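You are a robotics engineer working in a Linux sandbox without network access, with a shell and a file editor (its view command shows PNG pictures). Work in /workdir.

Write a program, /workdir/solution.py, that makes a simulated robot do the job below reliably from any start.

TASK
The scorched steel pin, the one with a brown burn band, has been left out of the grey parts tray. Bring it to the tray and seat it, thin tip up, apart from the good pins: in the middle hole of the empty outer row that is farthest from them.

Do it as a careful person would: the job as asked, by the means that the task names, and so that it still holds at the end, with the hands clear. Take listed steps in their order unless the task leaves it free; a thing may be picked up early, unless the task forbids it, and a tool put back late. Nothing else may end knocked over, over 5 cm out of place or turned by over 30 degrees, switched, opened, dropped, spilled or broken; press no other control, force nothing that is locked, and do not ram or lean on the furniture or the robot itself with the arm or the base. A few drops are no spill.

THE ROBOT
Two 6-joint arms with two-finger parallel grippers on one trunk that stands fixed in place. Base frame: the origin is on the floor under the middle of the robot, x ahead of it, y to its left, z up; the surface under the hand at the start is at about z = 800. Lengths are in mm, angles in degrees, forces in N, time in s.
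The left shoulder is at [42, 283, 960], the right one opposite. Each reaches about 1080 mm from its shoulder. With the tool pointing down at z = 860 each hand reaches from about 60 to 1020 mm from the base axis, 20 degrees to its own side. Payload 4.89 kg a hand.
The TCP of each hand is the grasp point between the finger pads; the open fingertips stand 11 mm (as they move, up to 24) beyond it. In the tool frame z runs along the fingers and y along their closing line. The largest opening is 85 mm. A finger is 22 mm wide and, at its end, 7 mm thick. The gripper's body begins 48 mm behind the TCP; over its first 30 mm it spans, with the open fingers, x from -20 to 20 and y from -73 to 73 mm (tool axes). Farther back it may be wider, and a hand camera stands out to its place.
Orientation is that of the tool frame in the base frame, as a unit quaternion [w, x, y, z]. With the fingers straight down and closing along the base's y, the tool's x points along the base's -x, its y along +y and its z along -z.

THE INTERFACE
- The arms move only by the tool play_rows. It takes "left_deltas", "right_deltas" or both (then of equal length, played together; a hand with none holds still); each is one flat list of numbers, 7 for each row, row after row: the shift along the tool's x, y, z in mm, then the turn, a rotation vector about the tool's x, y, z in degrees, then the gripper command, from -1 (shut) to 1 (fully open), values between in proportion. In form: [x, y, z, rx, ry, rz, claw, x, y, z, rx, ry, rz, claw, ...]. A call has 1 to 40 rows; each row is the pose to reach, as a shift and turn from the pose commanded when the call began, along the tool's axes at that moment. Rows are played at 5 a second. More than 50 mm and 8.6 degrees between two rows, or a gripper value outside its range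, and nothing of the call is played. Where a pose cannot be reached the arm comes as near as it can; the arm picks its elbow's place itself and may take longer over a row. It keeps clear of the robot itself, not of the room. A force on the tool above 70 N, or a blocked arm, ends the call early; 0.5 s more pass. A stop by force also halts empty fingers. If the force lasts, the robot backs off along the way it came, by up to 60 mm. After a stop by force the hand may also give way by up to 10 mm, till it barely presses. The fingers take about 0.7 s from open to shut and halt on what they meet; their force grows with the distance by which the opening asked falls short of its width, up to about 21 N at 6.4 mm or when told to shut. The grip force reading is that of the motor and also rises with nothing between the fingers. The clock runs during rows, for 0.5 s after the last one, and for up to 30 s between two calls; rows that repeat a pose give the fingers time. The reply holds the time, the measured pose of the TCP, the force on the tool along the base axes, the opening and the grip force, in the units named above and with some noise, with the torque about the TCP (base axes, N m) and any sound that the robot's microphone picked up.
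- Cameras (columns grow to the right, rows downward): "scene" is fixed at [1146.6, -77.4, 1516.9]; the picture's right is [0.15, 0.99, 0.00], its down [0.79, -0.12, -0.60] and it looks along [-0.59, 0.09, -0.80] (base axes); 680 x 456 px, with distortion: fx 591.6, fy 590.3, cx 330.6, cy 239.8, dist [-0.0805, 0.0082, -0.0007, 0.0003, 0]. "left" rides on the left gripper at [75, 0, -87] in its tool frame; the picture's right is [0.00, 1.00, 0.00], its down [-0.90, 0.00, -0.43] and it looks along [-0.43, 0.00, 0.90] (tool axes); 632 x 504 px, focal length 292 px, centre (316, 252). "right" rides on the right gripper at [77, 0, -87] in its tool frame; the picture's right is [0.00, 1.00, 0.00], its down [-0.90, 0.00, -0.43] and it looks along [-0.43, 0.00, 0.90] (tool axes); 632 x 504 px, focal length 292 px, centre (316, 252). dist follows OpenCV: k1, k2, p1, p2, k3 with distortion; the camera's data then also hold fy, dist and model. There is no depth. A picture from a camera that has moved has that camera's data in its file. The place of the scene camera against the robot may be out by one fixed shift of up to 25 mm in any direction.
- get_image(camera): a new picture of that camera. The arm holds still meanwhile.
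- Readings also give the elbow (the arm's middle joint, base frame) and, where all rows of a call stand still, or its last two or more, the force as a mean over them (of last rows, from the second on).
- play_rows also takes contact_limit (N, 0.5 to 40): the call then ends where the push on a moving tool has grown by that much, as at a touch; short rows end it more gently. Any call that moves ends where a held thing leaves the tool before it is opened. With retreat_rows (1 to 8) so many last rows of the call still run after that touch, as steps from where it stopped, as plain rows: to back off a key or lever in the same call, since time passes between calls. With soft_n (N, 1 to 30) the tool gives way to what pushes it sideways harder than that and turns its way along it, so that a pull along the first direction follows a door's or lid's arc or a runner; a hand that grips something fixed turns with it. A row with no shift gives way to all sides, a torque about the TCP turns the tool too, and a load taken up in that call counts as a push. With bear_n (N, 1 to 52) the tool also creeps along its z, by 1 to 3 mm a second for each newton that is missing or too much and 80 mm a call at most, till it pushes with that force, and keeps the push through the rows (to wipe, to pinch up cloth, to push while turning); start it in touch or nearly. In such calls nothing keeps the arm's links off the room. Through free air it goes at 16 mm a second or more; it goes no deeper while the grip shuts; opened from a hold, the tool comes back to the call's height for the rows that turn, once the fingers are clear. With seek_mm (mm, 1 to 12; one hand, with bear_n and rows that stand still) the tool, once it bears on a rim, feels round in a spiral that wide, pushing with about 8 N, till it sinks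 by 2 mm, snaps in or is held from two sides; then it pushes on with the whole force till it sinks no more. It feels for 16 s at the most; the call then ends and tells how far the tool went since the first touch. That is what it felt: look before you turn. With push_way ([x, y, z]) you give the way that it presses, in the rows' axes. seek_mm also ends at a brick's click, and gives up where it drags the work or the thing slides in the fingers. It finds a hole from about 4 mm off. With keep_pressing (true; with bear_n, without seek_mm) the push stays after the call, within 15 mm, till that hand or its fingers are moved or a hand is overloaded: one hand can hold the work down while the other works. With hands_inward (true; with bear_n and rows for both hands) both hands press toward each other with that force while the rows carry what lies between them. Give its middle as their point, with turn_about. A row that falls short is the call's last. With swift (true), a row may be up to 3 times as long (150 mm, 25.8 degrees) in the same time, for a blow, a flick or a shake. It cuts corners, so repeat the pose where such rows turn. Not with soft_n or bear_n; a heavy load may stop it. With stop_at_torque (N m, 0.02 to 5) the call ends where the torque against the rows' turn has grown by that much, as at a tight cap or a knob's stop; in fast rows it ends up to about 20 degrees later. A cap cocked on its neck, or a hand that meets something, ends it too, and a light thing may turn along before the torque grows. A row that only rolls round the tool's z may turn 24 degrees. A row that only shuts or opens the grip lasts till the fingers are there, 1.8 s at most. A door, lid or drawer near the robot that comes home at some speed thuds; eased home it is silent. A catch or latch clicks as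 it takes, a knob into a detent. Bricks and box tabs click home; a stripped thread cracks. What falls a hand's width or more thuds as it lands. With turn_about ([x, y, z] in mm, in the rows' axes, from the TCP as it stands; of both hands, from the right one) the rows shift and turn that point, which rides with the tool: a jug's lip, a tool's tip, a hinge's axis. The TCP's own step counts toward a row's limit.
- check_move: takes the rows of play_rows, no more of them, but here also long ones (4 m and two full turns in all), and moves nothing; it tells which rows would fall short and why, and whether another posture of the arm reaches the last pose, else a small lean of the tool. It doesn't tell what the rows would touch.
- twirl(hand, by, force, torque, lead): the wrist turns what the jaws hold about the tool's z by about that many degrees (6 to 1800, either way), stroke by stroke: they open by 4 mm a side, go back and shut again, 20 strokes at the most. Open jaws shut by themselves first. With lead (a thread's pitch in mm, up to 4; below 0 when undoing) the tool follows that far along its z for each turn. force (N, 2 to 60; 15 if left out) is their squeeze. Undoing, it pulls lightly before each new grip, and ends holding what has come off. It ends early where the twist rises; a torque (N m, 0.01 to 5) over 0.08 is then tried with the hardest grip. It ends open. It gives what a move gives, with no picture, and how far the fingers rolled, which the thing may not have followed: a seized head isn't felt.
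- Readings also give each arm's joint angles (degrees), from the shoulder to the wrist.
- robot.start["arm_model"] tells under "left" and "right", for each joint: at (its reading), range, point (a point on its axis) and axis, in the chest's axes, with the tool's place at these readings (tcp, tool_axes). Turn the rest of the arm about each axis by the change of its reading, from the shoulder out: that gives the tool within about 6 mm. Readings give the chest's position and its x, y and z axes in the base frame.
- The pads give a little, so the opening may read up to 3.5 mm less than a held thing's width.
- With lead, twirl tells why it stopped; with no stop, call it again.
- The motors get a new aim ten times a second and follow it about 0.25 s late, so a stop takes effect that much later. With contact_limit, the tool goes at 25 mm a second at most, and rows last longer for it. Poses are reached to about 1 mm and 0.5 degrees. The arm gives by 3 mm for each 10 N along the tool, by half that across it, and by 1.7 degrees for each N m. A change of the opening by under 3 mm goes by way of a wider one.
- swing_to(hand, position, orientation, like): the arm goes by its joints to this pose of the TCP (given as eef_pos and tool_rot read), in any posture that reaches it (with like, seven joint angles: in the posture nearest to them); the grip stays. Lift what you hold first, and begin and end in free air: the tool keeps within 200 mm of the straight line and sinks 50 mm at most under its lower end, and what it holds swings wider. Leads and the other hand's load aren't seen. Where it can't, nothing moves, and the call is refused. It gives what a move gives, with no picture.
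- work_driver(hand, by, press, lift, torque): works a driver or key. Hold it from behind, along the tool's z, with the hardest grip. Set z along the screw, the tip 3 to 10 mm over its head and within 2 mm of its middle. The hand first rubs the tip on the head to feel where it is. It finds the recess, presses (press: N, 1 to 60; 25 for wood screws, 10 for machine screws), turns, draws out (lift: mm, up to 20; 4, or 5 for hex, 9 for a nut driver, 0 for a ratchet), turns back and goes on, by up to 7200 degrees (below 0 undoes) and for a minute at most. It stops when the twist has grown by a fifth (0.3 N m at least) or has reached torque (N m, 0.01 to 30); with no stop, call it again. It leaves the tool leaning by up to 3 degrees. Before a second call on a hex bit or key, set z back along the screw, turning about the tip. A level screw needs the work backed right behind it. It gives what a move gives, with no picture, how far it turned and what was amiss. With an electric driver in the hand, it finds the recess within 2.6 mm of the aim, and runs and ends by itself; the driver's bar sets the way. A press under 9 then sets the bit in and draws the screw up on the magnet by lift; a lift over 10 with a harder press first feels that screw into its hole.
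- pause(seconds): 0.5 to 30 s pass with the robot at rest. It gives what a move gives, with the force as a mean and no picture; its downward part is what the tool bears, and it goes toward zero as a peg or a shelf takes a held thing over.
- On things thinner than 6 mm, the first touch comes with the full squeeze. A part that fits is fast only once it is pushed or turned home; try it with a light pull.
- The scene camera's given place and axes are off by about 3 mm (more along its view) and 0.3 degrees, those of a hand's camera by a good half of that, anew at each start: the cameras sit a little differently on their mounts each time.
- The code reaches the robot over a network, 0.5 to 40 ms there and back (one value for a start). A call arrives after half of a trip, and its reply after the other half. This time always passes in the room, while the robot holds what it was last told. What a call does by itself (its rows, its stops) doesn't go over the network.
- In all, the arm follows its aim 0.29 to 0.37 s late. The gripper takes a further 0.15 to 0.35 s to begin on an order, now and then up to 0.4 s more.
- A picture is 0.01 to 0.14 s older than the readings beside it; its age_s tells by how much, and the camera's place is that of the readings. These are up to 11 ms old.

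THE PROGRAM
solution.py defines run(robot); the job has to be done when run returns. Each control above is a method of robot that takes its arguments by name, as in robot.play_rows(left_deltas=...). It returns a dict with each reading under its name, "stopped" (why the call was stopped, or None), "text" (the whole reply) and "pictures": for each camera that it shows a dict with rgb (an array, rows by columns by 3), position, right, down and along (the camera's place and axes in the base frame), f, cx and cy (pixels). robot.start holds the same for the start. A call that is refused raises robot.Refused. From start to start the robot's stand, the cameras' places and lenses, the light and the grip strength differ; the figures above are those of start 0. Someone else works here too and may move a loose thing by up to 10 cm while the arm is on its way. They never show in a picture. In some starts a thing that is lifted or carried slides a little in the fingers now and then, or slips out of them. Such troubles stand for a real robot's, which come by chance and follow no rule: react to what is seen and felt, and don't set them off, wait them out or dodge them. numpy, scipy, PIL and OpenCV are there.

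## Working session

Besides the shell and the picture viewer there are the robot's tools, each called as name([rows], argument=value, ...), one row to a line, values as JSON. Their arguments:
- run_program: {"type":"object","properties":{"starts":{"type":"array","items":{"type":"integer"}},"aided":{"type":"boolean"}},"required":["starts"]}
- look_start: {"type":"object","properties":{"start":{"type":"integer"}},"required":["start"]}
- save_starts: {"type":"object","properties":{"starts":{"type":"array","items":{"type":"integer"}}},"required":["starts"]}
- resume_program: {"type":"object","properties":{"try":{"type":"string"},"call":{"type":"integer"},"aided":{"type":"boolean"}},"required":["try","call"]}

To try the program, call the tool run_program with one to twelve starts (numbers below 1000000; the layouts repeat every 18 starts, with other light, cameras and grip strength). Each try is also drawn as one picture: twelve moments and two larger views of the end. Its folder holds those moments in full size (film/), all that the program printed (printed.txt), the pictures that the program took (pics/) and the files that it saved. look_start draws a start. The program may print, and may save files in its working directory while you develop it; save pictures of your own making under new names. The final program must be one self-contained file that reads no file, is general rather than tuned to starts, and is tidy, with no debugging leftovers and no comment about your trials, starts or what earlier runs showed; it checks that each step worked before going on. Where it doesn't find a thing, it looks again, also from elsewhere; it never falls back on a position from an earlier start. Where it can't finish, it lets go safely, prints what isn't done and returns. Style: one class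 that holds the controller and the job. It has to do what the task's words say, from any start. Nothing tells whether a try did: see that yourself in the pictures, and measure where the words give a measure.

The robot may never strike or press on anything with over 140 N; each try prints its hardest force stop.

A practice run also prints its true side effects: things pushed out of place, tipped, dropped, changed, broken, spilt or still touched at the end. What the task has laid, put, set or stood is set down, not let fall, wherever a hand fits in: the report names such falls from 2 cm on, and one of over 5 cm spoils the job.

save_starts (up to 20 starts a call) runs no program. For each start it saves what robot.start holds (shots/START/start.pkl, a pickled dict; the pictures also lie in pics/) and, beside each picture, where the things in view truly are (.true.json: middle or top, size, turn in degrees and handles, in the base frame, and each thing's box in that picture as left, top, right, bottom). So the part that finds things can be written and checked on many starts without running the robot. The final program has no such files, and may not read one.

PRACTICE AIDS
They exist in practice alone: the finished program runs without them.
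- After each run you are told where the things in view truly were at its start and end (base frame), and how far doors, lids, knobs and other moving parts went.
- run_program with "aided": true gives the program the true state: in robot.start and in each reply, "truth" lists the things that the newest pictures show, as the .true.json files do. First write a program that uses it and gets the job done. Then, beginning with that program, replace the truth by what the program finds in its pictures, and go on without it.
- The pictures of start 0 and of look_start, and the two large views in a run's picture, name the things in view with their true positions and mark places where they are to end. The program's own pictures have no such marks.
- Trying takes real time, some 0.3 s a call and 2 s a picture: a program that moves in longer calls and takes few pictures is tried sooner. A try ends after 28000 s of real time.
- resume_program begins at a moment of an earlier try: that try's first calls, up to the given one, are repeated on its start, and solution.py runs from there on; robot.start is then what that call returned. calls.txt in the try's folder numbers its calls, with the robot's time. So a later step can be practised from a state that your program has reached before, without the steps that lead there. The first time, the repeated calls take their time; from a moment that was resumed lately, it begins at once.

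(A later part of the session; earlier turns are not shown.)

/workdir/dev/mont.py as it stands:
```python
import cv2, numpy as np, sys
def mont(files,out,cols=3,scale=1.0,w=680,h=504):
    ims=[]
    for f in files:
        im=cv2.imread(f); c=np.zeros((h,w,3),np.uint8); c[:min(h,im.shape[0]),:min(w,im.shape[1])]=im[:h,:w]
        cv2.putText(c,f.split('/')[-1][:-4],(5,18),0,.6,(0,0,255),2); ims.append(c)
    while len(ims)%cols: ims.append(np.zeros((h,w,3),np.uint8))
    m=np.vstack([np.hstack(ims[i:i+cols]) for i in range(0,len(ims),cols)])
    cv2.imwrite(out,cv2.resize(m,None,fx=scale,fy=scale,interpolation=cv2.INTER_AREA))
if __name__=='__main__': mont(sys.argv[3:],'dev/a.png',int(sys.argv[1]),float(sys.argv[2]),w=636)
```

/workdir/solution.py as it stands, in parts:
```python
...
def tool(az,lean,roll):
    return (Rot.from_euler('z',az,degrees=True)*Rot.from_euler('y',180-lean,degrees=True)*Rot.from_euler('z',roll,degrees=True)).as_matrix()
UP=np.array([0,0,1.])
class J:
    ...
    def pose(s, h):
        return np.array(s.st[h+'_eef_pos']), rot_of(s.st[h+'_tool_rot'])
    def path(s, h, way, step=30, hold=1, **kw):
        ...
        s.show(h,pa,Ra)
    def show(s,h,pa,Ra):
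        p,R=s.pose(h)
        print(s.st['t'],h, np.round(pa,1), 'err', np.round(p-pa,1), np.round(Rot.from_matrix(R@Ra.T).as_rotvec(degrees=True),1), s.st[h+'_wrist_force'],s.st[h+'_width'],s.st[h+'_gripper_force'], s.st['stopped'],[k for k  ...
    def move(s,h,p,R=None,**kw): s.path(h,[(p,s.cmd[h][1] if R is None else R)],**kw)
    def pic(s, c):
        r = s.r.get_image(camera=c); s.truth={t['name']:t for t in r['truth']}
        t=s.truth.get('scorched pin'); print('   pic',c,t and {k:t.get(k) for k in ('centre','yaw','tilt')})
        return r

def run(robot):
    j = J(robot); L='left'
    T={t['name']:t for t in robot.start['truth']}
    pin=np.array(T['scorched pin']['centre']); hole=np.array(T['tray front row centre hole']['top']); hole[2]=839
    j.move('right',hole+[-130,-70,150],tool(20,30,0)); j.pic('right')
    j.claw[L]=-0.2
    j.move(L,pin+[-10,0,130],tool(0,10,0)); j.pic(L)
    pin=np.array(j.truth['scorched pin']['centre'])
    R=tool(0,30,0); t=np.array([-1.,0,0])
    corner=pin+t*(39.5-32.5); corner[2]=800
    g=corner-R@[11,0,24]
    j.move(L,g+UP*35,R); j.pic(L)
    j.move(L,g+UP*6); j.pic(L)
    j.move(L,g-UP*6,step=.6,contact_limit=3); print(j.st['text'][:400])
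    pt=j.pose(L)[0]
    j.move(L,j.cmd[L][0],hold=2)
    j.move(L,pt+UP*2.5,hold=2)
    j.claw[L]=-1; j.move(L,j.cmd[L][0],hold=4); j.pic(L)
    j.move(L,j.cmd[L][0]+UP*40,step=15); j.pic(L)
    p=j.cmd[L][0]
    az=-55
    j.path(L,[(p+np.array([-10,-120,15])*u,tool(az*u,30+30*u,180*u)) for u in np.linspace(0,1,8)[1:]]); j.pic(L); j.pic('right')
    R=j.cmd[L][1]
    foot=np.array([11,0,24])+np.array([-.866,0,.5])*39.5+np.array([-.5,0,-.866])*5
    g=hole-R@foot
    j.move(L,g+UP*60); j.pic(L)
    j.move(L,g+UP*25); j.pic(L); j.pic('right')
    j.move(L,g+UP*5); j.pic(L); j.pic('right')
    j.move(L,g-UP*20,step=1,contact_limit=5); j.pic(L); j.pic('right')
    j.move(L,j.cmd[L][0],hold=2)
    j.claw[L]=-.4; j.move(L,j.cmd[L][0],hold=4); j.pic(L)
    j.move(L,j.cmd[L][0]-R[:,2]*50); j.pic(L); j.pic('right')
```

run_program(starts=[1], aided=true)

```text
start 1: the program ran to its end; ended at 39 s after 35 calls; force stops 0; side effects: none; picture: runs/004_start1/film.png
truly, at the start (base frame, mm): scorched pin middle [848.0, 100.0, 806.0], turned -90.0 degrees; tray front row centre hole top [925.0, -176.0, 823.0], turned -89.0 degrees; pin rack middle [815.0, 220.0, 812.0], turned -90.0 degrees
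truly, at the end (base frame, mm): scorched pin middle [1002.0, -114.0, 846.0], turned 126.0 degrees; tray front row centre hole top [925.0, -176.0, 823.0], turned -89.0 degrees; parts tray middle [1052.0, -169.0, 820.0], turned -89.0 degrees; steel pin middle [1114.0, -71.0, 855.0], turned 4.0 degrees; steel pin middle [1115.0, -92.0, 855.0], turned 41.0 degrees; steel pin middle [1115.0, -112.0, 855.0], turned 78.0 degrees; steel pin middle [1115.0, -132.0, 855.0], turned 115.0 degrees; steel pin middle [1116.0, -153.0, 855.0], turned 152.0 degrees; steel pin middle [1116.0, -173.0, 855.0], turned -171.0 degrees; steel pin middle [1146.0, -71.0, 855.0], turned -6.0 degrees; steel pin middle [1146.0, -50.0, 855.0], turned -43.0 degrees; steel pin middle [1147.0, -91.0, 855.0], turned 31.0 degrees; steel pin middle [1147.0, -111.0, 855.0], turned 68.0 degrees; steel pin middle [1116.0, -193.0, 855.0], turned -134.0 degrees; steel pin middle [1147.0, -132.0, 855.0], turned 105.0 degrees; steel pin middle [1148.0, -152.0, 855.0], turned 142.0 degrees
0.0]
right_tool_rot: [0.245, -0.164, 0.955, 0.043]
right_wrist_force: [-0.
13.4 left [838.7 100.4 825.4] err [0.  0.  0.1] [0. 0. 0.] [-0.2, -0.3, -0.7] 33.7 0.1 None []
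14.7 left [838.7 100.4 827.9] err [ 0.3 -0.1 -0.4] [-0.1  0.  -0. ] [1.2, 0.6, 0.0] 33.7 0.1 None []
16.9 left [838.7 100.4 827.9] err [ 0.3 -0.1 -0.5] [-0.1  0.  -0. ] [1.4, 0.6, -0.3] 12.1 29.4 None []
   pic left {'centre': [848.0, 100.0, 806.0], 'yaw': -91.0, 'tilt': 90}
18.3 left [838.7 100.4 867.9] err [0.7 0.4 0.8] [-0.1  0.  -0. ] [-0.1, 0.4, -0.3] 12.1 28.6 None []
   pic left {'centre': [848.0, 101.0, 847.0], 'yaw': -91.0, 'tilt': 90}
25.2 left [828.7 -19.6 882.9] err [ 1.6 16.  -2. ] [-10.7  19.7  21.5] [0.5, -0.2, -0.4] 12.1 29.0 None []
   pic left {'centre': [846.0, -18.0, 871.0], 'yaw': 58.0, 'tilt': 22}
   pic right {'centre': [846.0, -18.0, 870.0], 'yaw': 58.0, 'tilt': 22}
27.3 left [ 912.8 -158.6  941. ] err [ 60.7  71.9 -21.1] [-10.8  19.7  21.6] [0.1, -0.2, -0.1] 12.1 29.2 None []
   pic left {'centre': [989.0, -101.0, 909.0], 'yaw': 58.0, 'tilt': 22}
28.6 left [ 912.8 -158.6  906. ] err [ 50.3  61.5 -18.8] [-10.8  19.7  21.6] [-0.7, 0.3, -0.4] 12.1 29.0 None []
   pic left {'centre': [978.0, -111.0, 877.0], 'yaw': 58.0, 'tilt': 22}
   pic right {'centre': [978.0, -111.0, 877.0], 'yaw': 58.0, 'tilt': 22}
29.7 left [ 912.8 -158.6  886. ] err [46.2 59.4 -4.3] [-11.5  18.4  21.6] [4.3, 2.5, 17.4] 12.1 28.8 None []
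   pic left {'centre': [974.0, -113.0, 872.0], 'yaw': 57.0, 'tilt': 21}
   pic right {'centre': [974.0, -113.0, 872.0], 'yaw': 57.0, 'tilt': 21}
34.5 left [ 912.8 -158.6  861. ] err [41.9 53.9  5.5] [-11.8  18.3  21.4] [0.6, 0.1, 0.6] 11.6 29.1 stopped in row 21 (left hand): the force on the tool changed by as much as was asked; the commanded pose now lies on the row's line, as far along as the tool got []
   pic left {'centre': [974.0, -115.0, 872.0], 'yaw': 45.0, 'tilt': 23}
   pic right {'centre': [974.0, -115.0, 872.0], 'yaw': 45.0, 'tilt': 23}
35.9 left [ 954.7 -104.7  866.5] err [ 0.  -0.2  0. ] [0. 0. 0.] [0.2, -0.4, 0.2] 11.6 28.4 None []
37.9 left [ 954.7 -104.7  866.5] err [-0.2 -0.7  1.1] [-0.1 -0.1 -0.1] [0.4, -0.3, 3.7] 25.8 0.0 None []
   pic left {'centre': [1002.0, -114.0, 846.0], 'yaw': 126.0, 'tilt': 90}
39.1 left [929.9 -69.2 891.5] err [ 0.8 -2.   0.1] [0. 0. 0.] [0.5, 0.2, -0.2] 25.8 0.0 None []
   pic left {'centre': [1002.0, -114.0, 846.0], 'yaw': 126.0, 'tilt': 90}
   pic right {'centre': [1002.0, -114.0, 846.0], 'yaw': 126.0, 'tilt': 90}
```

```bash
cd /workdir; head -22 runs/004_start1/printed.txt | cut -c1-260; sed -i 's/30+30\*u,180\*u/30+30*u,-180*u/; s/print(j.st\[.text.\]\[:400\])/pass/' solution.py; sed -i "s/s.st\['stopped'\],\[k/str(s.st['stopped'])[:20],s.st[h+'_joint angles'][-1],[k/" solution.py
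```

```text
2.7 right [ 795. -246.  989.] err [-3.9 -1.1  0.8] [-0.3  1.3 -0.5] [0.3, 0.1, 0.2] 85.1 0.0 stopped in row 10 (right hand): the arm was blocked; the commanded pose is now the measured one []
   pic right {'centre': [848.0, 100.0, 806.0], 'yaw': -90.0, 'tilt': 90}
6.0 left [838. 100. 936.] err [ 0.5  0.  -0.7] [0.1 0.1 0.2] [0.3, 0.0, -0.4] 33.7 0.1 None []
   pic left {'centre': [848.0, 100.0, 806.0], 'yaw': -90.0, 'tilt': 90}
7.4 left [838.5 100.  861.3] err [-0.1 -0.4  1.6] [-0.1 -0.1 -0. ] [-0.8, 1.0, -0.6] 33.7 0.0 None []
   pic left {'centre': [848.0, 100.0, 806.0], 'yaw': -90.0, 'tilt': 90}
8.5 left [838.5 100.  832.3] err [0.5 0.7 0.3] [ 0. -0.  0.] [-0.3, -0.6, 0.4] 33.7 0.1 None []
   pic left {'centre': [848.0, 100.0, 806.0], 'yaw': -90.0, 'tilt': 90}
12.2 left [838.5 100.  820.3] err [0.2 0.4 5.1] [ 0. -0.  0.] [0.8, -0.4, 0.0] 33.7 0.1 stopped in row 16 (left hand): the force on the tool changed by as much as was asked; the commanded pose now lies on the row's line, as far along as the tool got []
t: 12.2
left_eef_pos: [838.7, 100.4, 825.4]
left_tool_rot: [0.259, 0.0, 0.966, 0.0]
left_wrist_force: [0.8, -0.4, 0.0]
left_ft_torque: [-0.02, -0.01, 0.0]
left_width: 33.7
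left_gripper_force: 0.1
left_joint angles: [15.3, 50.1, 0.0, 78.7, 158.0, 97.6, 13.3]
left_elbow: [372.5, 326.7, 1231.6]
right_eef_pos: [790.8, -247.1, 990.0]
right_tool_rot: [0.245, -0.164, 0.955, 0.043]
right_wrist_force: [-0.
13.4 left [838.7 100.4 825.4] err [0.  0.  0.1] [0. 0. 0.] [-0.2, -0.3, -0.7] 33.7 0.1 None []
```

run_program(starts=[1], aided=true)

```text
start 1: the program ran to its end; ended at 39 s after 35 calls; force stops 0; side effects: none; picture: runs/005_start1/film.png
truly, at the start (base frame, mm): scorched pin middle [848.0, 100.0, 806.0], turned -90.0 degrees; tray front row centre hole top [925.0, -176.0, 823.0], turned -89.0 degrees; pin rack middle [815.0, 220.0, 812.0], turned -90.0 degrees
truly, at the end (base frame, mm): scorched pin middle [925.0, -176.0, 855.0], turned 34.0 degrees; tray front row centre hole top [925.0, -176.0, 823.0], turned -89.0 degrees; parts tray middle [1052.0, -169.0, 820.0], turned -89.0 degrees; steel pin middle [1115.0, -112.0, 855.0], turned 78.0 degrees; steel pin middle [1115.0, -132.0, 855.0], turned 115.0 degrees; steel pin middle [1115.0, -92.0, 855.0], turned 41.0 degrees; steel pin middle [1116.0, -153.0, 855.0], turned 152.0 degrees; steel pin middle [1114.0, -71.0, 855.0], turned 4.0 degrees; steel pin middle [1116.0, -173.0, 855.0], turned -171.0 degrees; steel pin middle [1116.0, -193.0, 855.0], turned -134.0 degrees; steel pin middle [1147.0, -111.0, 855.0], turned 68.0 degrees; steel pin middle [1147.0, -132.0, 855.0], turned 105.0 degrees; steel pin middle [1147.0, -91.0, 855.0], turned 31.0 degrees; steel pin middle [1148.0, -152.0, 855.0], turned 142.0 degrees; steel pin middle [1146.0, -71.0, 855.0], turned -6.0 degrees; steel pin middle [1148.0, -172.0, 855.0], turned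 179.0 degrees
.3 []
   pic left {'centre': [848.0, 100.0, 806.0], 'yaw': -90.0, 'tilt': 90}
11.8 left [838.5 100.  820.3] err [ 0.3 -0.2  5.2] [ 0.  -0.1  0. ] [-0.2, -0.3, -0.1] 33.7 0.1 stopped in row 14 (l 13.4 []
13.0 left [838.8  99.8 825.5] err [0.1 0.2 0. ] [0. 0. 0.] [-0.4, 0.4, 0.3] 33.7 0.0 None 13.4 []
14.2 left [838.8  99.8 828. ] err [ 0.   0.6 -0.4] [0. 0. 0.] [0.6, -0.4, -0.4] 33.7 0.0 None 13.4 []
16.5 left [838.8  99.8 828. ] err [0.1 0.3 0.9] [0. 0. 0.] [1.4, 0.7, -0.3] 12.1 29.4 None 13.4 []
   pic left {'centre': [848.0, 100.0, 806.0], 'yaw': -91.0, 'tilt': 90}
17.9 left [838.8  99.8 868. ] err [1.  1.  1.2] [0.  0.1 0. ] [-0.4, 0.9, -1.5] 12.1 29.2 None 13.3 []
   pic left {'centre': [848.0, 101.0, 847.0], 'yaw': -91.0, 'tilt': 90}
23.2 left [828.8 -20.2 883. ] err [ 0.   1.  -0.1] [-0.1  0.1 -0.1] [0.3, -0.3, -0.8] 12.1 28.7 None 154.6 []
   pic left {'centre': [842.0, -38.0, 874.0], 'yaw': 34.0, 'tilt': 0}
   pic right {'centre': [842.0, -38.0, 874.0], 'yaw': 34.0, 'tilt': 0}
25.4 left [ 912.8 -158.6  941. ] err [-1.3  2.2 -0.8] [-0.1  0.1 -0.1] [0.8, -0.5, -0.2] 12.1 29.6 None 160.6 []
   pic left {'centre': [925.0, -175.0, 931.0], 'yaw': 34.0, 'tilt': 0}
26.7 left [ 912.8 -158.6  906. ] err [-1.6  0.9 -0.1] [-0.1  0.1 -0.1] [0.3, -0.5, -1.0] 12.1 29.2 None 160.7 []
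   pic left {'centre': [924.0, -176.0, 897.0], 'yaw': 34.0, 'tilt': 0}
   pic right {'centre': [924.0, -176.0, 897.0], 'yaw': 34.0, 'tilt': 0}
27.8 left [ 912.8 -158.6  886. ] err [-1.4  0.7  0.3] [-0.1  0.1 -0.1] [0.1, 0.5, -0.1] 12.1 28.5 None 160.7 []
   pic left {'centre': [924.0, -176.0, 878.0], 'yaw': 34.0, 'tilt': 0}
   pic right {'centre': [924.0, -176.0, 878.0], 'yaw': 34.0, 'tilt': 0}
33.7 left [ 912.8 -158.6  861. ] err [-0.6  0.8  3. ] [-0.2 -0.  -0.2] [0.6, 0.2, 4.1] 12.1 29.3 None 160.7 []
   pic left {'centre': [925.0, -176.0, 855.0], 'yaw': 34.0, 'tilt': 1}
   pic right {'centre': [925.0, -176.0, 855.0], 'yaw': 34.0, 'tilt': 0}
35.0 left [ 912.8 -158.6  861. ] err [-0.6  0.8  3. ] [-0.2 -0.  -0.2] [1.3, -0.4, 3.5] 12.1 29.1 None 160.7 []
37.6 left [ 912.8 -158.6  861. ] err [-0.6  0.9  3. ] [-0.2 -0.1  0. ] [-0.3, -0.5, -0.7] 25.4 0.1 None 160.8 []
   pic left {'centre': [925.0, -176.0, 855.0], 'yaw': 34.0, 'tilt': 0}
38.9 left [ 888.  -123.1  886. ] err [ 0.8 -1.5  0.4] [ 0.1  0.2 -0. ] [-0.6, -0.2, 0.2] 25.4 0.0 None 159.4 []
   pic left {'centre': [925.0, -176.0, 855.0], 'yaw': 34.0, 'tilt': 0}
   pic right {'centre': [925.0, -176.0, 855.0], 'yaw': 34.0, 'tilt': 0}
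```

```bash
cd /workdir; head -2 runs/005_start1/printed.txt | cut -c1-260; ls runs/005_start1/pics/*.png | xargs -n1 basename | tr '\n' ' '; cd runs/005_start1/pics; L=($(ls *left.png)); R=($(ls *right.png)); cd /workdir; P=runs/005_start1/pics; python3 dev/mont.py 3 1 $P/${L[1]} $P/${L[3]} $P/${L[5]} $P/${L[6]} $P/${L[7]} $P/${L[9]} $P/${L[10]} $P/${L[12]} $P/${R[4]}
```

```text
2.7 right [ 795. -246.  989.] err [-3.9 -1.1  0.8] [-0.3  1.3 -0.5] [0.3, 0.1, 0.2] 85.1 0.0 stopped in row 10 (r -17.3 []
   pic right {'centre': [848.0, 100.0, 806.0], 'yaw': -90.0, 'tilt': 90}
000_left.png 000_right.png 000_scene.png 002_right.png 005_left.png 007_left.png 009_left.png 015_left.png 018_left.png 021_left.png 022_right.png 024_left.png 026_left.png 027_right.png 029_left.png 030_right.png 033_left.png 034_right.png 037_left.png 040_left.png 041_right.png 
```

View /workdir/dev/a.png

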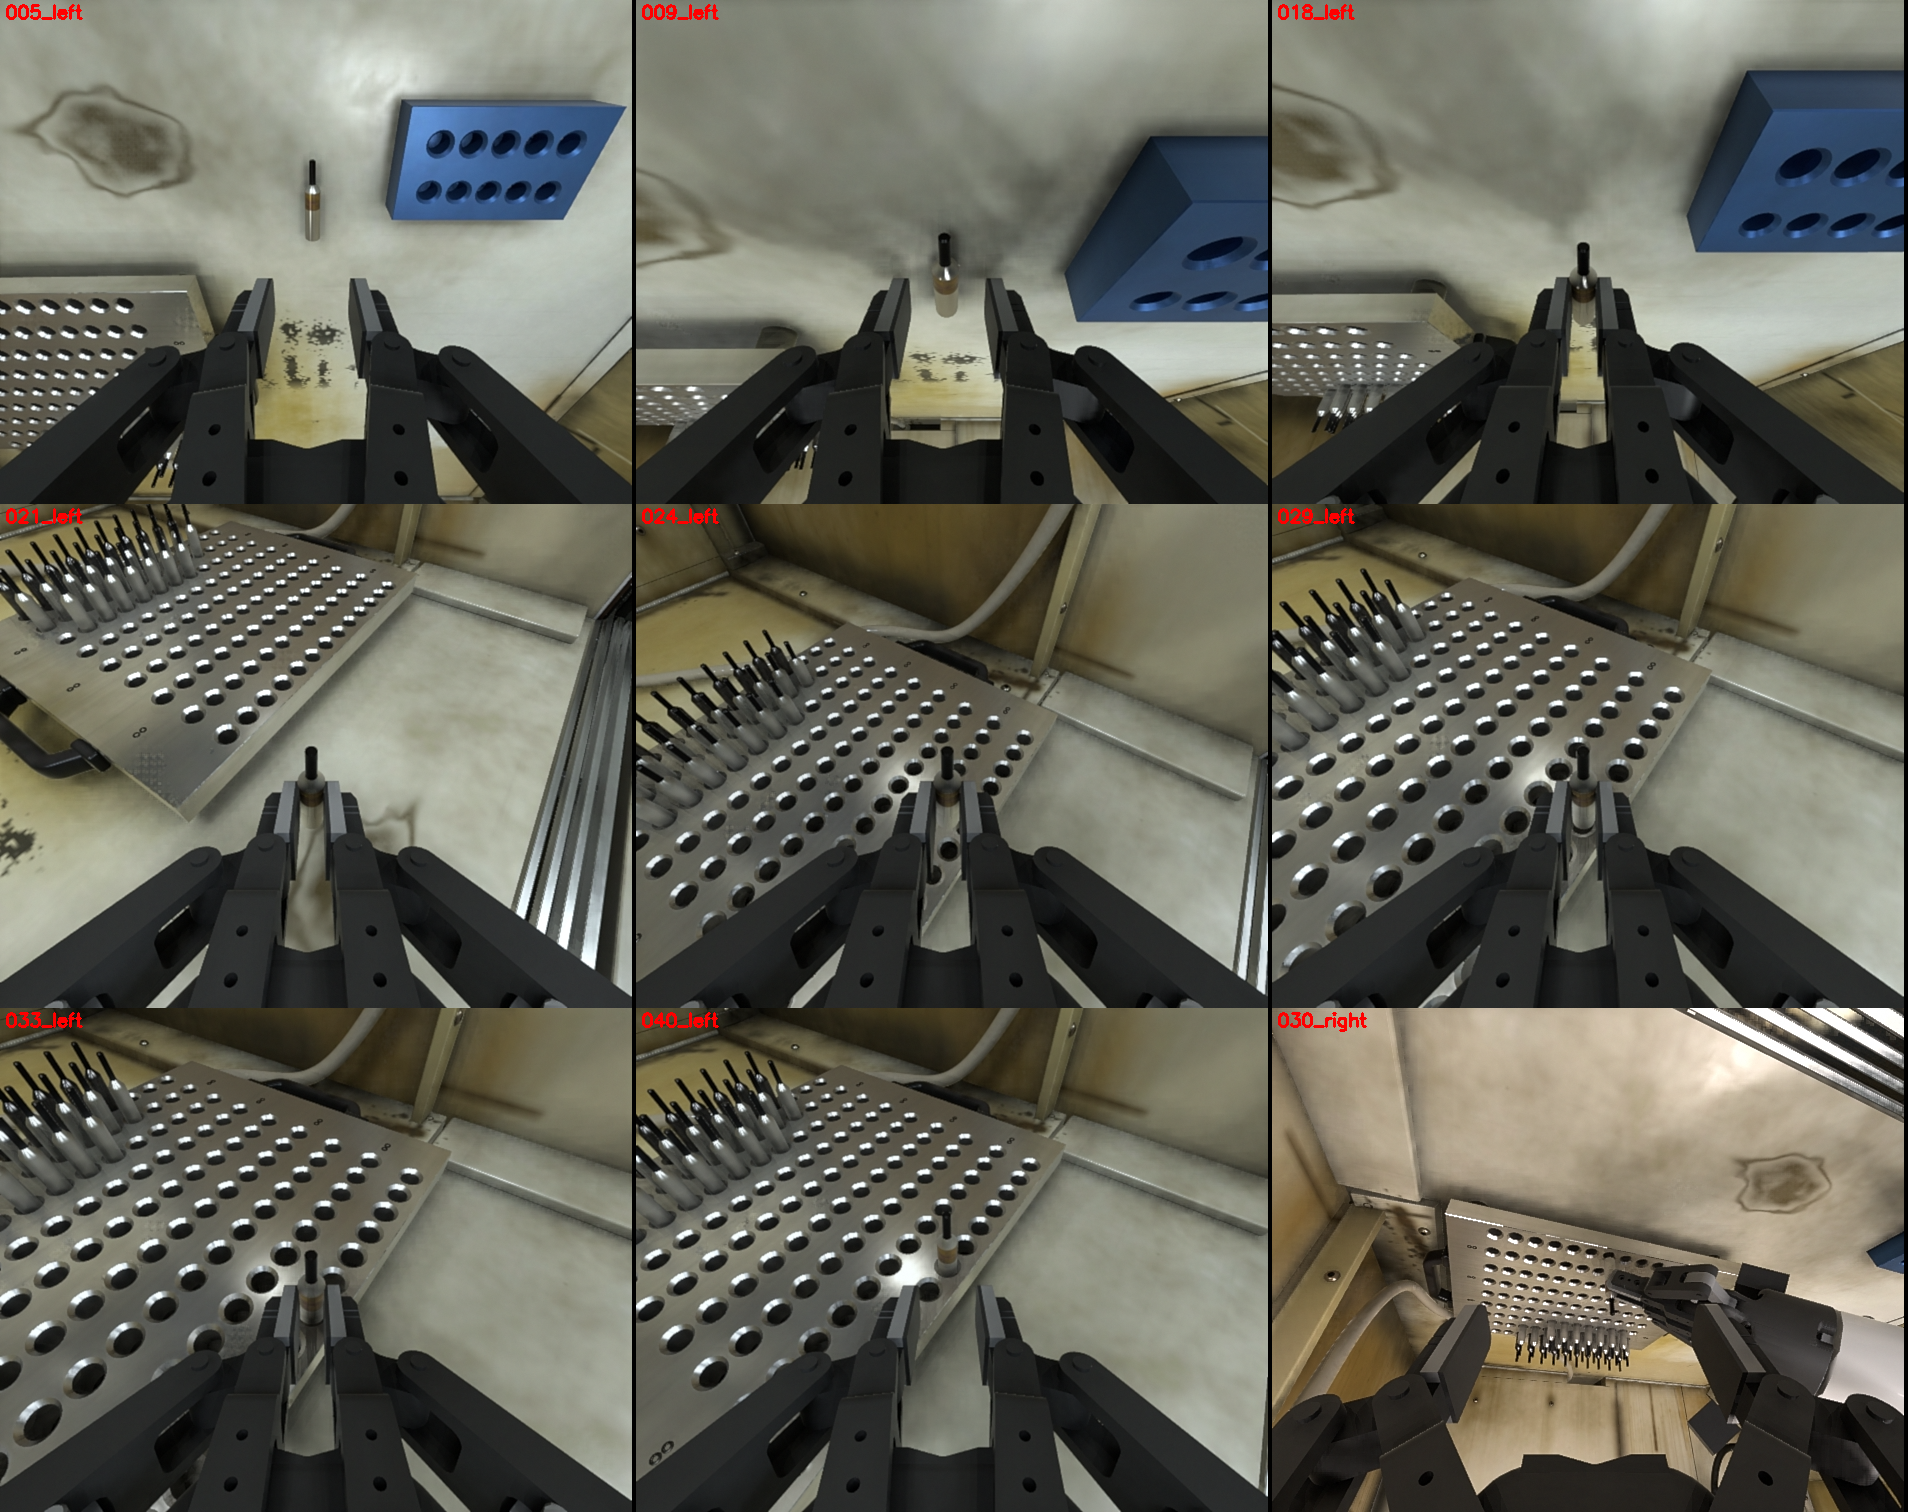

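View /workdir/runs/005_start1/film.png

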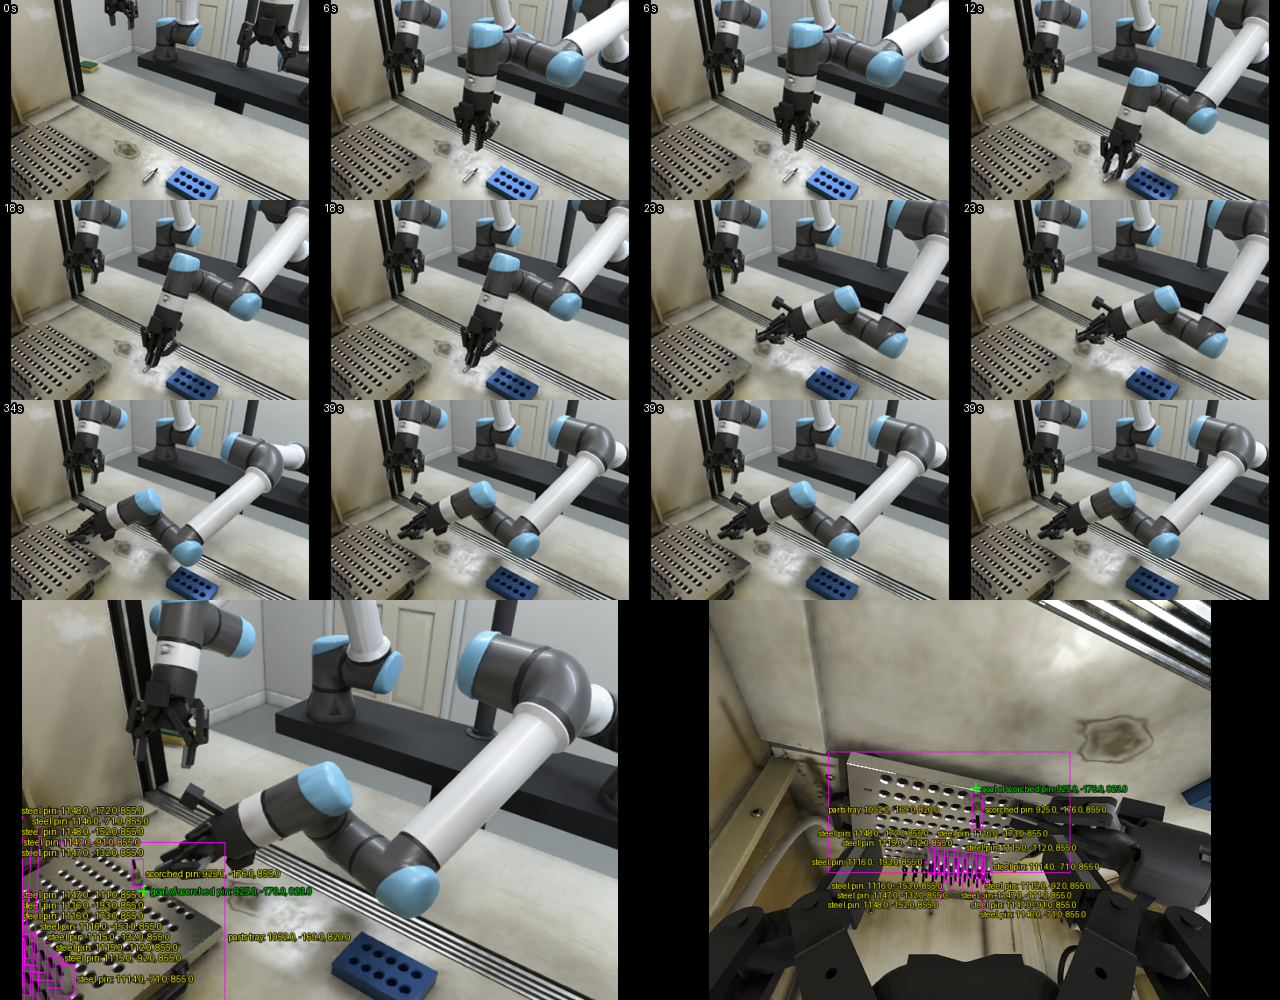

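```bash
cd /workdir; python3 - <<'E'
s=open('solution.py').read()
s=s[:s.index('    def show')]+'''    def show(s,h,pa,Ra):
        p,R=s.pose(h)
        s.log.append(f"{s.st['t']} {np.round(pa,1)} err {np.round(p-pa,1)} F {s.st[h+'_wrist_force']} w {s.st[h+'_width']} g {s.st[h+'_gripper_force']} {s.st['stopped']}")
        if s.st['stopped'] and 'as much as' not in s.st['stopped'] or 'sound' in s.st['text'] or 'hear' in s.st['text']: print(s.st['t'],s.st['stopped'],[l for l in s.st['text'].split('\\n') if not l.startswith(('left','right','chest'))])
    def move(s,h,p,R=None,**kw): s.path(h,[(p,s.cmd[h][1] if R is None else R)],**kw)
    def pic(s, tag, c='left'):
        r = s.r.get_image(camera=c); s.truth={t['name']:t for t in r['truth']}
        t=s.truth.get('scorched pin'); p,R=s.pose('left')
        if t: s.pin=np.array(t['centre'])
        s.log.append(f"   {tag} {t and [t.get(k) for k in ('centre','yaw','tilt')]} inhand {t and np.round(R.T@(s.pin-p),1)}")
        s.data.append(dict(tag=tag,pic=r['pictures'][c],truth=r['truth'],p=p,R=R,width=s.st['left_width']))
        return r

def run(robot):
    j = J(robot); j.log=[]; j.data=[]
    try: job(j,robot)
    finally:
        open('log.txt','w').write('\\n'.join(j.log)); import pickle; pickle.dump(j.data,open('data.pkl','wb'))
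def job(j,robot):
    L='left'
    T={t['name']:t for t in robot.start['truth']}
    pin=np.array(T['scorched pin']['centre']); hole=np.array(T['tray front row centre hole']['top']); hole[2]=839
    j.move(L,[800,30,1030],tool(-15,30,0)); j.pic('survey')
    j.claw[L]=-0.2
    j.move(L,j.pin+[10,0,110],tool(0,10,0)); j.pic('look'); j.pic('scene','scene')
    R=tool(0,30,0); t=np.array([-1.,0,0])
    for k in range(3):
        pin=j.pin
        corner=pin+t*(39.5-32.5); corner[2]=800
        g=corner-R@[11,0,24]
        j.move(L,g+UP*35,R); j.pic('pre')
        if np.linalg.norm(pin-j.pin)<2: break
    if abs(j.truth['scorched pin']['yaw']+90)>8: return
    j.move(L,g+UP*5); j.pic('low')
    if np.linalg.norm(pin-j.pin)>3: return
    j.move(L,g-UP*6,step=1,contact_limit=3)
    pt=j.pose(L)[0]
    j.move(L,pt+UP*2.3,hold=2)
    j.claw[L]=-1; j.move(L,j.cmd[L][0],hold=4); j.pic('gripped')
    j.move(L,j.cmd[L][0]+UP*40,step=15); j.pic('lifted')
    if j.st['left_width']<8: return
    p=j.cmd[L][0]
    az=-55
    e=np.array([hole[0]-95,hole[1]+155,p[2]+15])
    j.path(L,[(p+(e-p)*u,tool(az*u,30+30*u,-180*u)) for u in np.linspace(0,1,8)[1:]]); j.pic('turned')
    if j.st['left_width']<8 or j.st['stopped']: j.pic('scene','scene'); return
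    R=j.cmd[L][1]
    foot=np.array([11,0,24])+np.array([-.866,0,.5])*39.5+np.array([-.5,0,-.866])*5
    g=hole-R@foot
    j.move(L,g+UP*14+[-45,40,0]); j.pic('near')
    if j.st['left_width']<8: j.pic('scene','scene'); return
    j.move(L,g+UP*14); j.pic('hover')
    if j.st['left_width']<8: j.pic('scene','scene'); return
    g=g+np.r_[(hole-j.pin)[:2],0]
    j.move(L,g+UP*5); j.pic('hover2')
    j.move(L,g-UP*20,step=1,contact_limit=5); j.pic('in')
    j.claw[L]=-.4; j.move(L,j.cmd[L][0],hold=4); j.pic('released')
    j.move(L,j.cmd[L][0]-R[:,2]*50); j.pic('back')
'''
open('solution.py','w').write(s)
E
```

```text
(no output)
```

run_program(starts=[0,2,3,4,5,6,7,8,9,10,11,12], aided=true)

```text
start 0: the program ran to its end; ended at 7 s after 9 calls; force stops 0; side effects: none; picture: runs/006_start0/film.png
truly, at the start (base frame, mm): scorched pin middle [798.0, 150.0, 806.0], turned -90.0 degrees; tray front row centre hole top [875.0, -126.0, 823.0], turned -89.0 degrees; pin rack middle [765.0, 270.0, 812.0], turned -90.0 degrees; parts tray middle [1002.0, -119.0, 820.0], turned -89.0 degrees
truly, at the end (base frame, mm): scorched pin middle [717.0, 164.0, 806.0], turned -91.0 degrees; tray front row centre hole top [875.0, -126.0, 823.0], turned -89.0 degrees; pin rack middle [765.0, 270.0, 812.0], turned -90.0 degrees; steel pin middle [1064.0, -21.0, 855.0], turned 4.0 degrees; steel pin middle [1065.0, -42.0, 855.0], turned 41.0 degrees; parts tray middle [1002.0, -119.0, 820.0], turned -89.0 degrees; steel pin middle [1096.0, 0.0, 855.0], turned -43.0 degrees; steel pin middle [1065.0, -62.0, 855.0], turned 78.0 degrees; steel pin middle [1096.0, -21.0, 855.0], turned -6.0 degrees; steel pin middle [1065.0, -82.0, 855.0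], turned 115.0 degrees; steel pin middle [1097.0, -41.0, 855.0], turned 31.0 degrees; steel pin middle [1128.0, 0.0, 855.0], turned -53.0 degrees; steel pin middle [1128.0, -20.0, 855.0], turned -16.0 degrees; steel pin middle [1067.0, -143.0, 855.0], turned -134.0 degrees

start 2: the program ran to its end; ended at 34 s after 29 calls; force stops 0; side effects: none; picture: runs/006_start2/film.png
truly, at the start (base frame, mm): scorched pin middle [848.0, 150.0, 806.0], turned -90.0 degrees; tray front row centre hole top [925.0, -126.0, 823.0], turned -89.0 degrees; pin rack middle [815.0, 270.0, 812.0], turned -90.0 degrees
truly, at the end (base frame, mm): scorched pin middle [925.0, -127.0, 855.0], turned 35.0 degrees; tray front row centre hole top [925.0, -126.0, 823.0], turned -89.0 degrees; parts tray middle [1052.0, -119.0, 820.0], turned -89.0 degrees; steel pin middle [1115.0, -62.0, 855.0], turned 78.0 degrees; steel pin middle [1115.0, -82.0, 855.0], turned 115.0 degrees; steel pin middle [1115.0, -42.0, 855.0], turned 41.0 degrees; steel pin middle [1116.0, -103.0, 855.0], turned 152.0 degrees; steel pin middle [1114.0, -21.0, 855.0], turned 4.0 degrees; steel pin middle [1116.0, -123.0, 855.0], turned -171.0 degrees; steel pin middle [1117.0, -143.0, 855.0], turned -134.0 degrees; steel pin middle [1147.0, -61.0, 855.0], turned 68.0 degrees; steel pin middle [1147.0, -82.0, 855.0], turned 105.0 degrees; steel pin middle [1147.0, -41.0, 855.0], turned 31.0 degrees; steel pin middle [1148.0, -102.0, 855.0], turned 142.0 degrees; steel pin middle [1148.0, -122.0, 855.0], turned 179.0 degrees; steel pin middle [1148.0, -143.0, 855.0], turned -144.0 degrees

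start 3: the program ran to its end; ended at 21 s after 18 calls; force stops 0; side effects: none; picture: runs/006_start3/film.png
truly, at the start (base frame, mm): scorched pin middle [798.0, 150.0, 806.0], turned -90.0 degrees; tray front row centre hole top [875.0, -126.0, 823.0], turned -89.0 degrees; pin rack middle [765.0, 270.0, 812.0], turned -90.0 degrees
truly, at the end (base frame, mm): scorched pin middle [795.0, 8.0, 806.0], turned -22.0 degrees; tray front row centre hole top [875.0, -126.0, 823.0], turned -89.0 degrees; pin rack middle [765.0, 270.0, 812.0], turned -90.0 degrees; parts tray middle [1002.0, -119.0, 820.0], turned -89.0 degrees; steel pin middle [1064.0, -21.0, 855.0], turned 4.0 degrees; steel pin middle [1065.0, -42.0, 855.0], turned 41.0 degrees; steel pin middle [1065.0, -62.0, 855.0], turned 78.0 degrees; steel pin middle [1065.0, -82.0, 855.0], turned 115.0 degrees; steel pin middle [1096.0, 0.0, 855.0], turned -43.0 degrees; steel pin middle [1066.0, -103.0, 855.0], turned 152.0 degrees; steel pin middle [1096.0, -21.0, 855.0], turned -6.0 degrees; steel pin middle [1097.0, -41.0, 855.0], turned 31.0 degrees; steel pin middle [1066.0, -123.0, 855.0], turned -171.0 degrees; steel pin middle [1097.0, -61.0, 855.0], turned 68.0 degrees; steel pin middle [1097.0, -82.0, 855.0], turned 105.0 degrees; steel pin middle [1067.0, -143.0, 855.0], turned -134.0 degrees
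20.6 stopped in row 22 (left hand): the held thing left the tool; the commanded pose is now the measured one ['t: 20.6', 'stopped in row 22 (left hand): the held thing left the tool; the commanded pose is now the measured one']

start 4: the program ran to its end; ended at 19 s after 18 calls; force stops 0; side effects: none; picture: runs/006_start4/film.png
truly, at the start (base frame, mm): scorched pin middle [848.0, 100.0, 806.0], turned -90.0 degrees; tray front row centre hole top [925.0, -176.0, 823.0], turned -89.0 degrees; pin rack middle [815.0, 220.0, 812.0], turned -90.0 degrees
truly, at the end (base frame, mm): scorched pin middle [906.0, -37.0, 806.0], turned 158.0 degrees; tray front row centre hole top [925.0, -176.0, 823.0], turned -89.0 degrees; pin rack middle [815.0, 220.0, 812.0], turned -90.0 degrees; parts tray middle [1052.0, -169.0, 820.0], turned -89.0 degrees; steel pin middle [1114.0, -71.0, 855.0], turned 4.0 degrees; steel pin middle [1115.0, -92.0, 855.0], turned 41.0 degrees; steel pin middle [1115.0, -112.0, 855.0], turned 78.0 degrees; steel pin middle [1115.0, -132.0, 855.0], turned 115.0 degrees; steel pin middle [1146.0, -50.0, 855.0], turned -43.0 degrees; steel pin middle [1146.0, -71.0, 855.0], turned -6.0 degrees; steel pin middle [1116.0, -153.0, 855.0], turned 152.0 degrees; steel pin middle [1147.0, -91.0, 855.0], turned 31.0 degrees; steel pin middle [1116.0, -173.0, 855.0], turned -171.0 degrees; steel pin middle [1147.0, -111.0, 855.0], turned 68.0 degrees; steel pin middle [1147.0, -132.0, 855.0], turned 105.0 degrees; steel pin middle [1116.0, -193.0, 855.0], turned -134.0 degrees
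19.0 stopped in row 18 (left hand): the held thing left the tool; the commanded pose is now the measured one ['t: 19.0', 'stopped in row 18 (left hand): the held thing left the tool; the commanded pose is now the measured one']

start 5: the program ran to its end; ended at 35 s after 29 calls; force stops 0; side effects: none; picture: runs/006_start5/film.png
truly, at the start (base frame, mm): scorched pin middle [848.0, 150.0, 806.0], turned -90.0 degrees; tray front row centre hole top [925.0, -126.0, 823.0], turned -89.0 degrees; pin rack middle [815.0, 270.0, 812.0], turned -90.0 degrees
truly, at the end (base frame, mm): scorched pin middle [926.0, -125.0, 855.0], turned 34.0 degrees; tray front row centre hole top [925.0, -126.0, 823.0], turned -89.0 degrees; parts tray middle [1052.0, -119.0, 820.0], turned -89.0 degrees; steel pin middle [1115.0, -62.0, 855.0], turned 78.0 degrees; steel pin middle [1115.0, -82.0, 855.0], turned 115.0 degrees; steel pin middle [1115.0, -42.0, 855.0], turned 41.0 degrees; steel pin middle [1116.0, -103.0, 855.0], turned 152.0 degrees; steel pin middle [1114.0, -21.0, 855.0], turned 4.0 degrees; steel pin middle [1116.0, -123.0, 855.0], turned -171.0 degrees; steel pin middle [1117.0, -143.0, 855.0], turned -134.0 degrees; steel pin middle [1147.0, -61.0, 855.0], turned 68.0 degrees; steel pin middle [1147.0, -82.0, 855.0], turned 105.0 degrees; steel pin middle [1147.0, -41.0, 855.0], turned 31.0 degrees; steel pin middle [1148.0, -102.0, 855.0], turned 142.0 degrees; steel pin middle [1146.0, -21.0, 855.0], turned -6.0 degrees; steel pin middle [1148.0, -122.0, 855.0], turned 179.0 degrees

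start 6: the program ran to its end; ended at 9 s after 11 calls; force stops 0; side effects: none; picture: runs/006_start6/film.png
truly, at the start (base frame, mm): scorched pin middle [797.0, 150.0, 806.0], turned -90.0 degrees; tray front row centre hole top [875.0, -126.0, 823.0], turned -89.0 degrees; pin rack middle [765.0, 270.0, 812.0], turned -90.0 degrees
truly, at the end (base frame, mm): scorched pin middle [715.0, 99.0, 806.0], turned 120.0 degrees; tray front row centre hole top [875.0, -126.0, 823.0], turned -89.0 degrees; pin rack middle [765.0, 270.0, 812.0], turned -90.0 degrees; parts tray middle [1003.0, -118.0, 820.0], turned -89.0 degrees; steel pin middle [1064.0, -21.0, 855.0], turned 4.0 degrees; steel pin middle [1065.0, -41.0, 855.0], turned 41.0 degrees; steel pin middle [1065.0, -62.0, 855.0], turned 78.0 degrees; steel pin middle [1096.0, 0.0, 855.0], turned -43.0 degrees; steel pin middle [1065.0, -82.0, 855.0], turned 115.0 degrees; steel pin middle [1096.0, -21.0, 855.0], turned -6.0 degrees; steel pin middle [1066.0, -102.0, 855.0], turned 152.0 degrees; steel pin middle [1097.0, -41.0, 855.0], turned 31.0 degrees; steel pin middle [1097.0, -61.0, 855.0], turned 68.0 degrees; steel pin middle [1066.0, -123.0, 855.0], turned -171.0 degrees; steel pin middle [1097.0, -81.0, 855.0], turned 105.0 degrees; steel pin middle [1128.0, 0.0, 855.0], turned -53.0 degrees

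start 7: the program ran to its end; ended at 33 s after 29 calls; force stops 0; side effects: none; picture: runs/006_start7/film.png
truly, at the start (base frame, mm): scorched pin middle [848.0, 100.0, 806.0], turned -90.0 degrees; tray front row centre hole top [925.0, -176.0, 823.0], turned -89.0 degrees; pin rack middle [815.0, 220.0, 812.0], turned -90.0 degrees
truly, at the end (base frame, mm): scorched pin middle [926.0, -175.0, 855.0], turned 35.0 degrees; tray front row centre hole top [925.0, -176.0, 823.0], turned -89.0 degrees; parts tray middle [1052.0, -169.0, 820.0], turned -89.0 degrees; steel pin middle [1115.0, -112.0, 855.0], turned 78.0 degrees; steel pin middle [1115.0, -132.0, 855.0], turned 115.0 degrees; steel pin middle [1115.0, -92.0, 855.0], turned 41.0 degrees; steel pin middle [1116.0, -153.0, 855.0], turned 152.0 degrees; steel pin middle [1114.0, -71.0, 855.0], turned 4.0 degrees; steel pin middle [1116.0, -173.0, 855.0], turned -171.0 degrees; steel pin middle [1116.0, -193.0, 855.0], turned -134.0 degrees; steel pin middle [1147.0, -111.0, 855.0], turned 68.0 degrees; steel pin middle [1147.0, -132.0, 855.0], turned 105.0 degrees; steel pin middle [1147.0, -91.0, 855.0], turned 31.0 degrees; steel pin middle [1148.0, -152.0, 855.0], turned 142.0 degrees; steel pin middle [1146.0, -71.0, 855.0], turned -6.0 degrees; steel pin middle [1148.0, -172.0, 855.0], turned 179.0 degrees

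start 8: the program ran to its end; ended at 33 s after 29 calls; force stops 0; side effects: none; picture: runs/006_start8/film.png
truly, at the start (base frame, mm): scorched pin middle [848.0, 150.0, 806.0], turned -90.0 degrees; tray front row centre hole top [925.0, -126.0, 823.0], turned -89.0 degrees; pin rack middle [815.0, 270.0, 812.0], turned -90.0 degrees
truly, at the end (base frame, mm): scorched pin middle [926.0, -125.0, 855.0], turned 33.0 degrees; tray front row centre hole top [925.0, -126.0, 823.0], turned -89.0 degrees; parts tray middle [1052.0, -119.0, 820.0], turned -89.0 degrees; steel pin middle [1115.0, -62.0, 855.0], turned 78.0 degrees; steel pin middle [1115.0, -82.0, 855.0], turned 115.0 degrees; steel pin middle [1115.0, -42.0, 855.0], turned 41.0 degrees; steel pin middle [1116.0, -103.0, 855.0], turned 152.0 degrees; steel pin middle [1114.0, -21.0, 855.0], turned 4.0 degrees; steel pin middle [1116.0, -123.0, 855.0], turned -171.0 degrees; steel pin middle [1117.0, -143.0, 855.0], turned -134.0 degrees; steel pin middle [1147.0, -61.0, 855.0], turned 68.0 degrees; steel pin middle [1147.0, -82.0, 855.0], turned 105.0 degrees; steel pin middle [1147.0, -41.0, 855.0], turned 31.0 degrees; steel pin middle [1148.0, -102.0, 855.0], turned 142.0 degrees; steel pin middle [1146.0, -21.0, 855.0], turned -6.0 degrees; steel pin middle [1148.0, -122.0, 855.0], turned 179.0 degrees

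start 9: the program ran to its end; ended at 33 s after 29 calls; force stops 0; side effects: none; picture: runs/006_start9/film.png
truly, at the start (base frame, mm): scorched pin middle [798.0, 150.0, 806.0], turned -90.0 degrees; tray front row centre hole top [875.0, -126.0, 823.0], turned -89.0 degrees; pin rack middle [765.0, 270.0, 812.0], turned -90.0 degrees
truly, at the end (base frame, mm): scorched pin middle [875.0, -127.0, 855.0], turned 35.0 degrees; tray front row centre hole top [875.0, -126.0, 823.0], turned -89.0 degrees; parts tray middle [1002.0, -119.0, 820.0], turned -89.0 degrees; steel pin middle [1065.0, -62.0, 855.0], turned 78.0 degrees; steel pin middle [1065.0, -82.0, 855.0], turned 115.0 degrees; steel pin middle [1065.0, -42.0, 855.0], turned 41.0 degrees; steel pin middle [1066.0, -103.0, 855.0], turned 152.0 degrees; steel pin middle [1064.0, -21.0, 855.0], turned 4.0 degrees; steel pin middle [1066.0, -123.0, 855.0], turned -171.0 degrees; steel pin middle [1067.0, -143.0, 855.0], turned -134.0 degrees; steel pin middle [1097.0, -61.0, 855.0], turned 68.0 degrees; steel pin middle [1097.0, -82.0, 855.0], turned 105.0 degrees; steel pin middle [1097.0, -41.0, 855.0], turned 31.0 degrees; steel pin middle [1098.0, -102.0, 855.0], turned 142.0 degrees; steel pin middle [1096.0, -21.0, 855.0], turned -6.0 degrees; steel pin middle [1098.0, -122.0, 855.0], turned 179.0 degrees

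start 10: the program ran to its end; ended at 33 s after 29 calls; force stops 0; side effects: none; picture: runs/006_start10/film.png
truly, at the start (base frame, mm): scorched pin middle [848.0, 100.0, 806.0], turned -90.0 degrees; tray front row centre hole top [925.0, -176.0, 823.0], turned -89.0 degrees; pin rack middle [815.0, 220.0, 812.0], turned -90.0 degrees
truly, at the end (base frame, mm): scorched pin middle [926.0, -176.0, 855.0], turned 31.0 degrees; tray front row centre hole top [925.0, -176.0, 823.0], turned -89.0 degrees; parts tray middle [1052.0, -169.0, 820.0], turned -89.0 degrees; steel pin middle [1115.0, -112.0, 855.0], turned 78.0 degrees; steel pin middle [1115.0, -132.0, 855.0], turned 115.0 degrees; steel pin middle [1115.0, -92.0, 855.0], turned 41.0 degrees; steel pin middle [1116.0, -153.0, 855.0], turned 152.0 degrees; steel pin middle [1114.0, -71.0, 855.0], turned 4.0 degrees; steel pin middle [1116.0, -173.0, 855.0], turned -171.0 degrees; steel pin middle [1116.0, -193.0, 855.0], turned -134.0 degrees; steel pin middle [1147.0, -111.0, 855.0], turned 68.0 degrees; steel pin middle [1147.0, -132.0, 855.0], turned 105.0 degrees; steel pin middle [1147.0, -91.0, 855.0], turned 31.0 degrees; steel pin middle [1148.0, -152.0, 855.0], turned 142.0 degrees; steel pin middle [1146.0, -71.0, 855.0], turned -6.0 degrees; steel pin middle [1148.0, -172.0, 855.0], turned 179.0 degrees

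start 11: the program ran to its end; ended at 35 s after 29 calls; force stops 0; side effects: none; picture: runs/006_start11/film.png
truly, at the start (base frame, mm): scorched pin middle [848.0, 150.0, 806.0], turned -90.0 degrees; tray front row centre hole top [925.0, -126.0, 823.0], turned -89.0 degrees; pin rack middle [815.0, 270.0, 812.0], turned -90.0 degrees; spray bottle trigger middle [487.0, -696.0, 1025.0], turned to -0.0 degrees (shut 0.0, open 20.0); sponge middle [470.0, -590.0, 816.0]
truly, at the end (base frame, mm): scorched pin middle [925.0, -126.0, 855.0], turned 31.0 degrees; tray front row centre hole top [925.0, -126.0, 823.0], turned -89.0 degrees; parts tray middle [1052.0, -119.0, 820.0], turned -89.0 degrees; steel pin middle [1115.0, -62.0, 855.0], turned 78.0 degrees; steel pin middle [1115.0, -82.0, 855.0], turned 115.0 degrees; steel pin middle [1115.0, -42.0, 855.0], turned 41.0 degrees; steel pin middle [1116.0, -103.0, 855.0], turned 152.0 degrees; steel pin middle [1114.0, -21.0, 855.0], turned 4.0 degrees; steel pin middle [1116.0, -123.0, 855.0], turned -171.0 degrees; steel pin middle [1117.0, -143.0, 855.0], turned -134.0 degrees; steel pin middle [1147.0, -61.0, 855.0], turned 68.0 degrees; steel pin middle [1147.0, -82.0, 855.0], turned 105.0 degrees; steel pin middle [1147.0, -41.0, 855.0], turned 31.0 degrees; steel pin middle [1148.0, -102.0, 855.0], turned 142.0 degrees; steel pin middle [1146.0, -21.0, 855.0], turned -6.0 degrees; steel pin middle [1148.0, -122.0, 855.0], turned 179.0 degrees
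truly, parts that move: spray bottle trigger turns from 0 (shut) to 20 (open) degrees: -0 at the start, -0 to -0 on the way, -0 at the end

start 12: the program ran to its end; ended at 34 s after 29 calls; force stops 0; side effects: none; picture: runs/006_start12/film.png
truly, at the start (base frame, mm): scorched pin middle [798.0, 150.0, 806.0], turned -90.0 degrees; tray front row centre hole top [875.0, -126.0, 823.0], turned -89.0 degrees; pin rack middle [765.0, 270.0, 812.0], turned -90.0 degrees
truly, at the end (base frame, mm): scorched pin middle [875.0, -126.0, 855.0], turned 41.0 degrees; tray front row centre hole top [875.0, -126.0, 823.0], turned -89.0 degrees; parts tray middle [1002.0, -119.0, 820.0], turned -89.0 degrees; steel pin middle [1065.0, -62.0, 855.0], turned 78.0 degrees; steel pin middle [1065.0, -82.0, 855.0], turned 115.0 degrees; steel pin middle [1065.0, -42.0, 855.0], turned 41.0 degrees; steel pin middle [1066.0, -103.0, 855.0], turned 152.0 degrees; steel pin middle [1064.0, -21.0, 855.0], turned 4.0 degrees; steel pin middle [1066.0, -123.0, 855.0], turned -171.0 degrees; steel pin middle [1067.0, -143.0, 855.0], turned -134.0 degrees; steel pin middle [1097.0, -61.0, 855.0], turned 68.0 degrees; steel pin middle [1097.0, -82.0, 855.0], turned 105.0 degrees; steel pin middle [1098.0, -102.0, 855.0], turned 142.0 degrees; steel pin middle [1098.0, -122.0, 855.0], turned 179.0 degrees; steel pin middle [1098.0, -143.0, 855.0], turned -144.0 degrees; steel pin middle [1099.0, -163.0, 855.0], turned -107.0 degrees
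```

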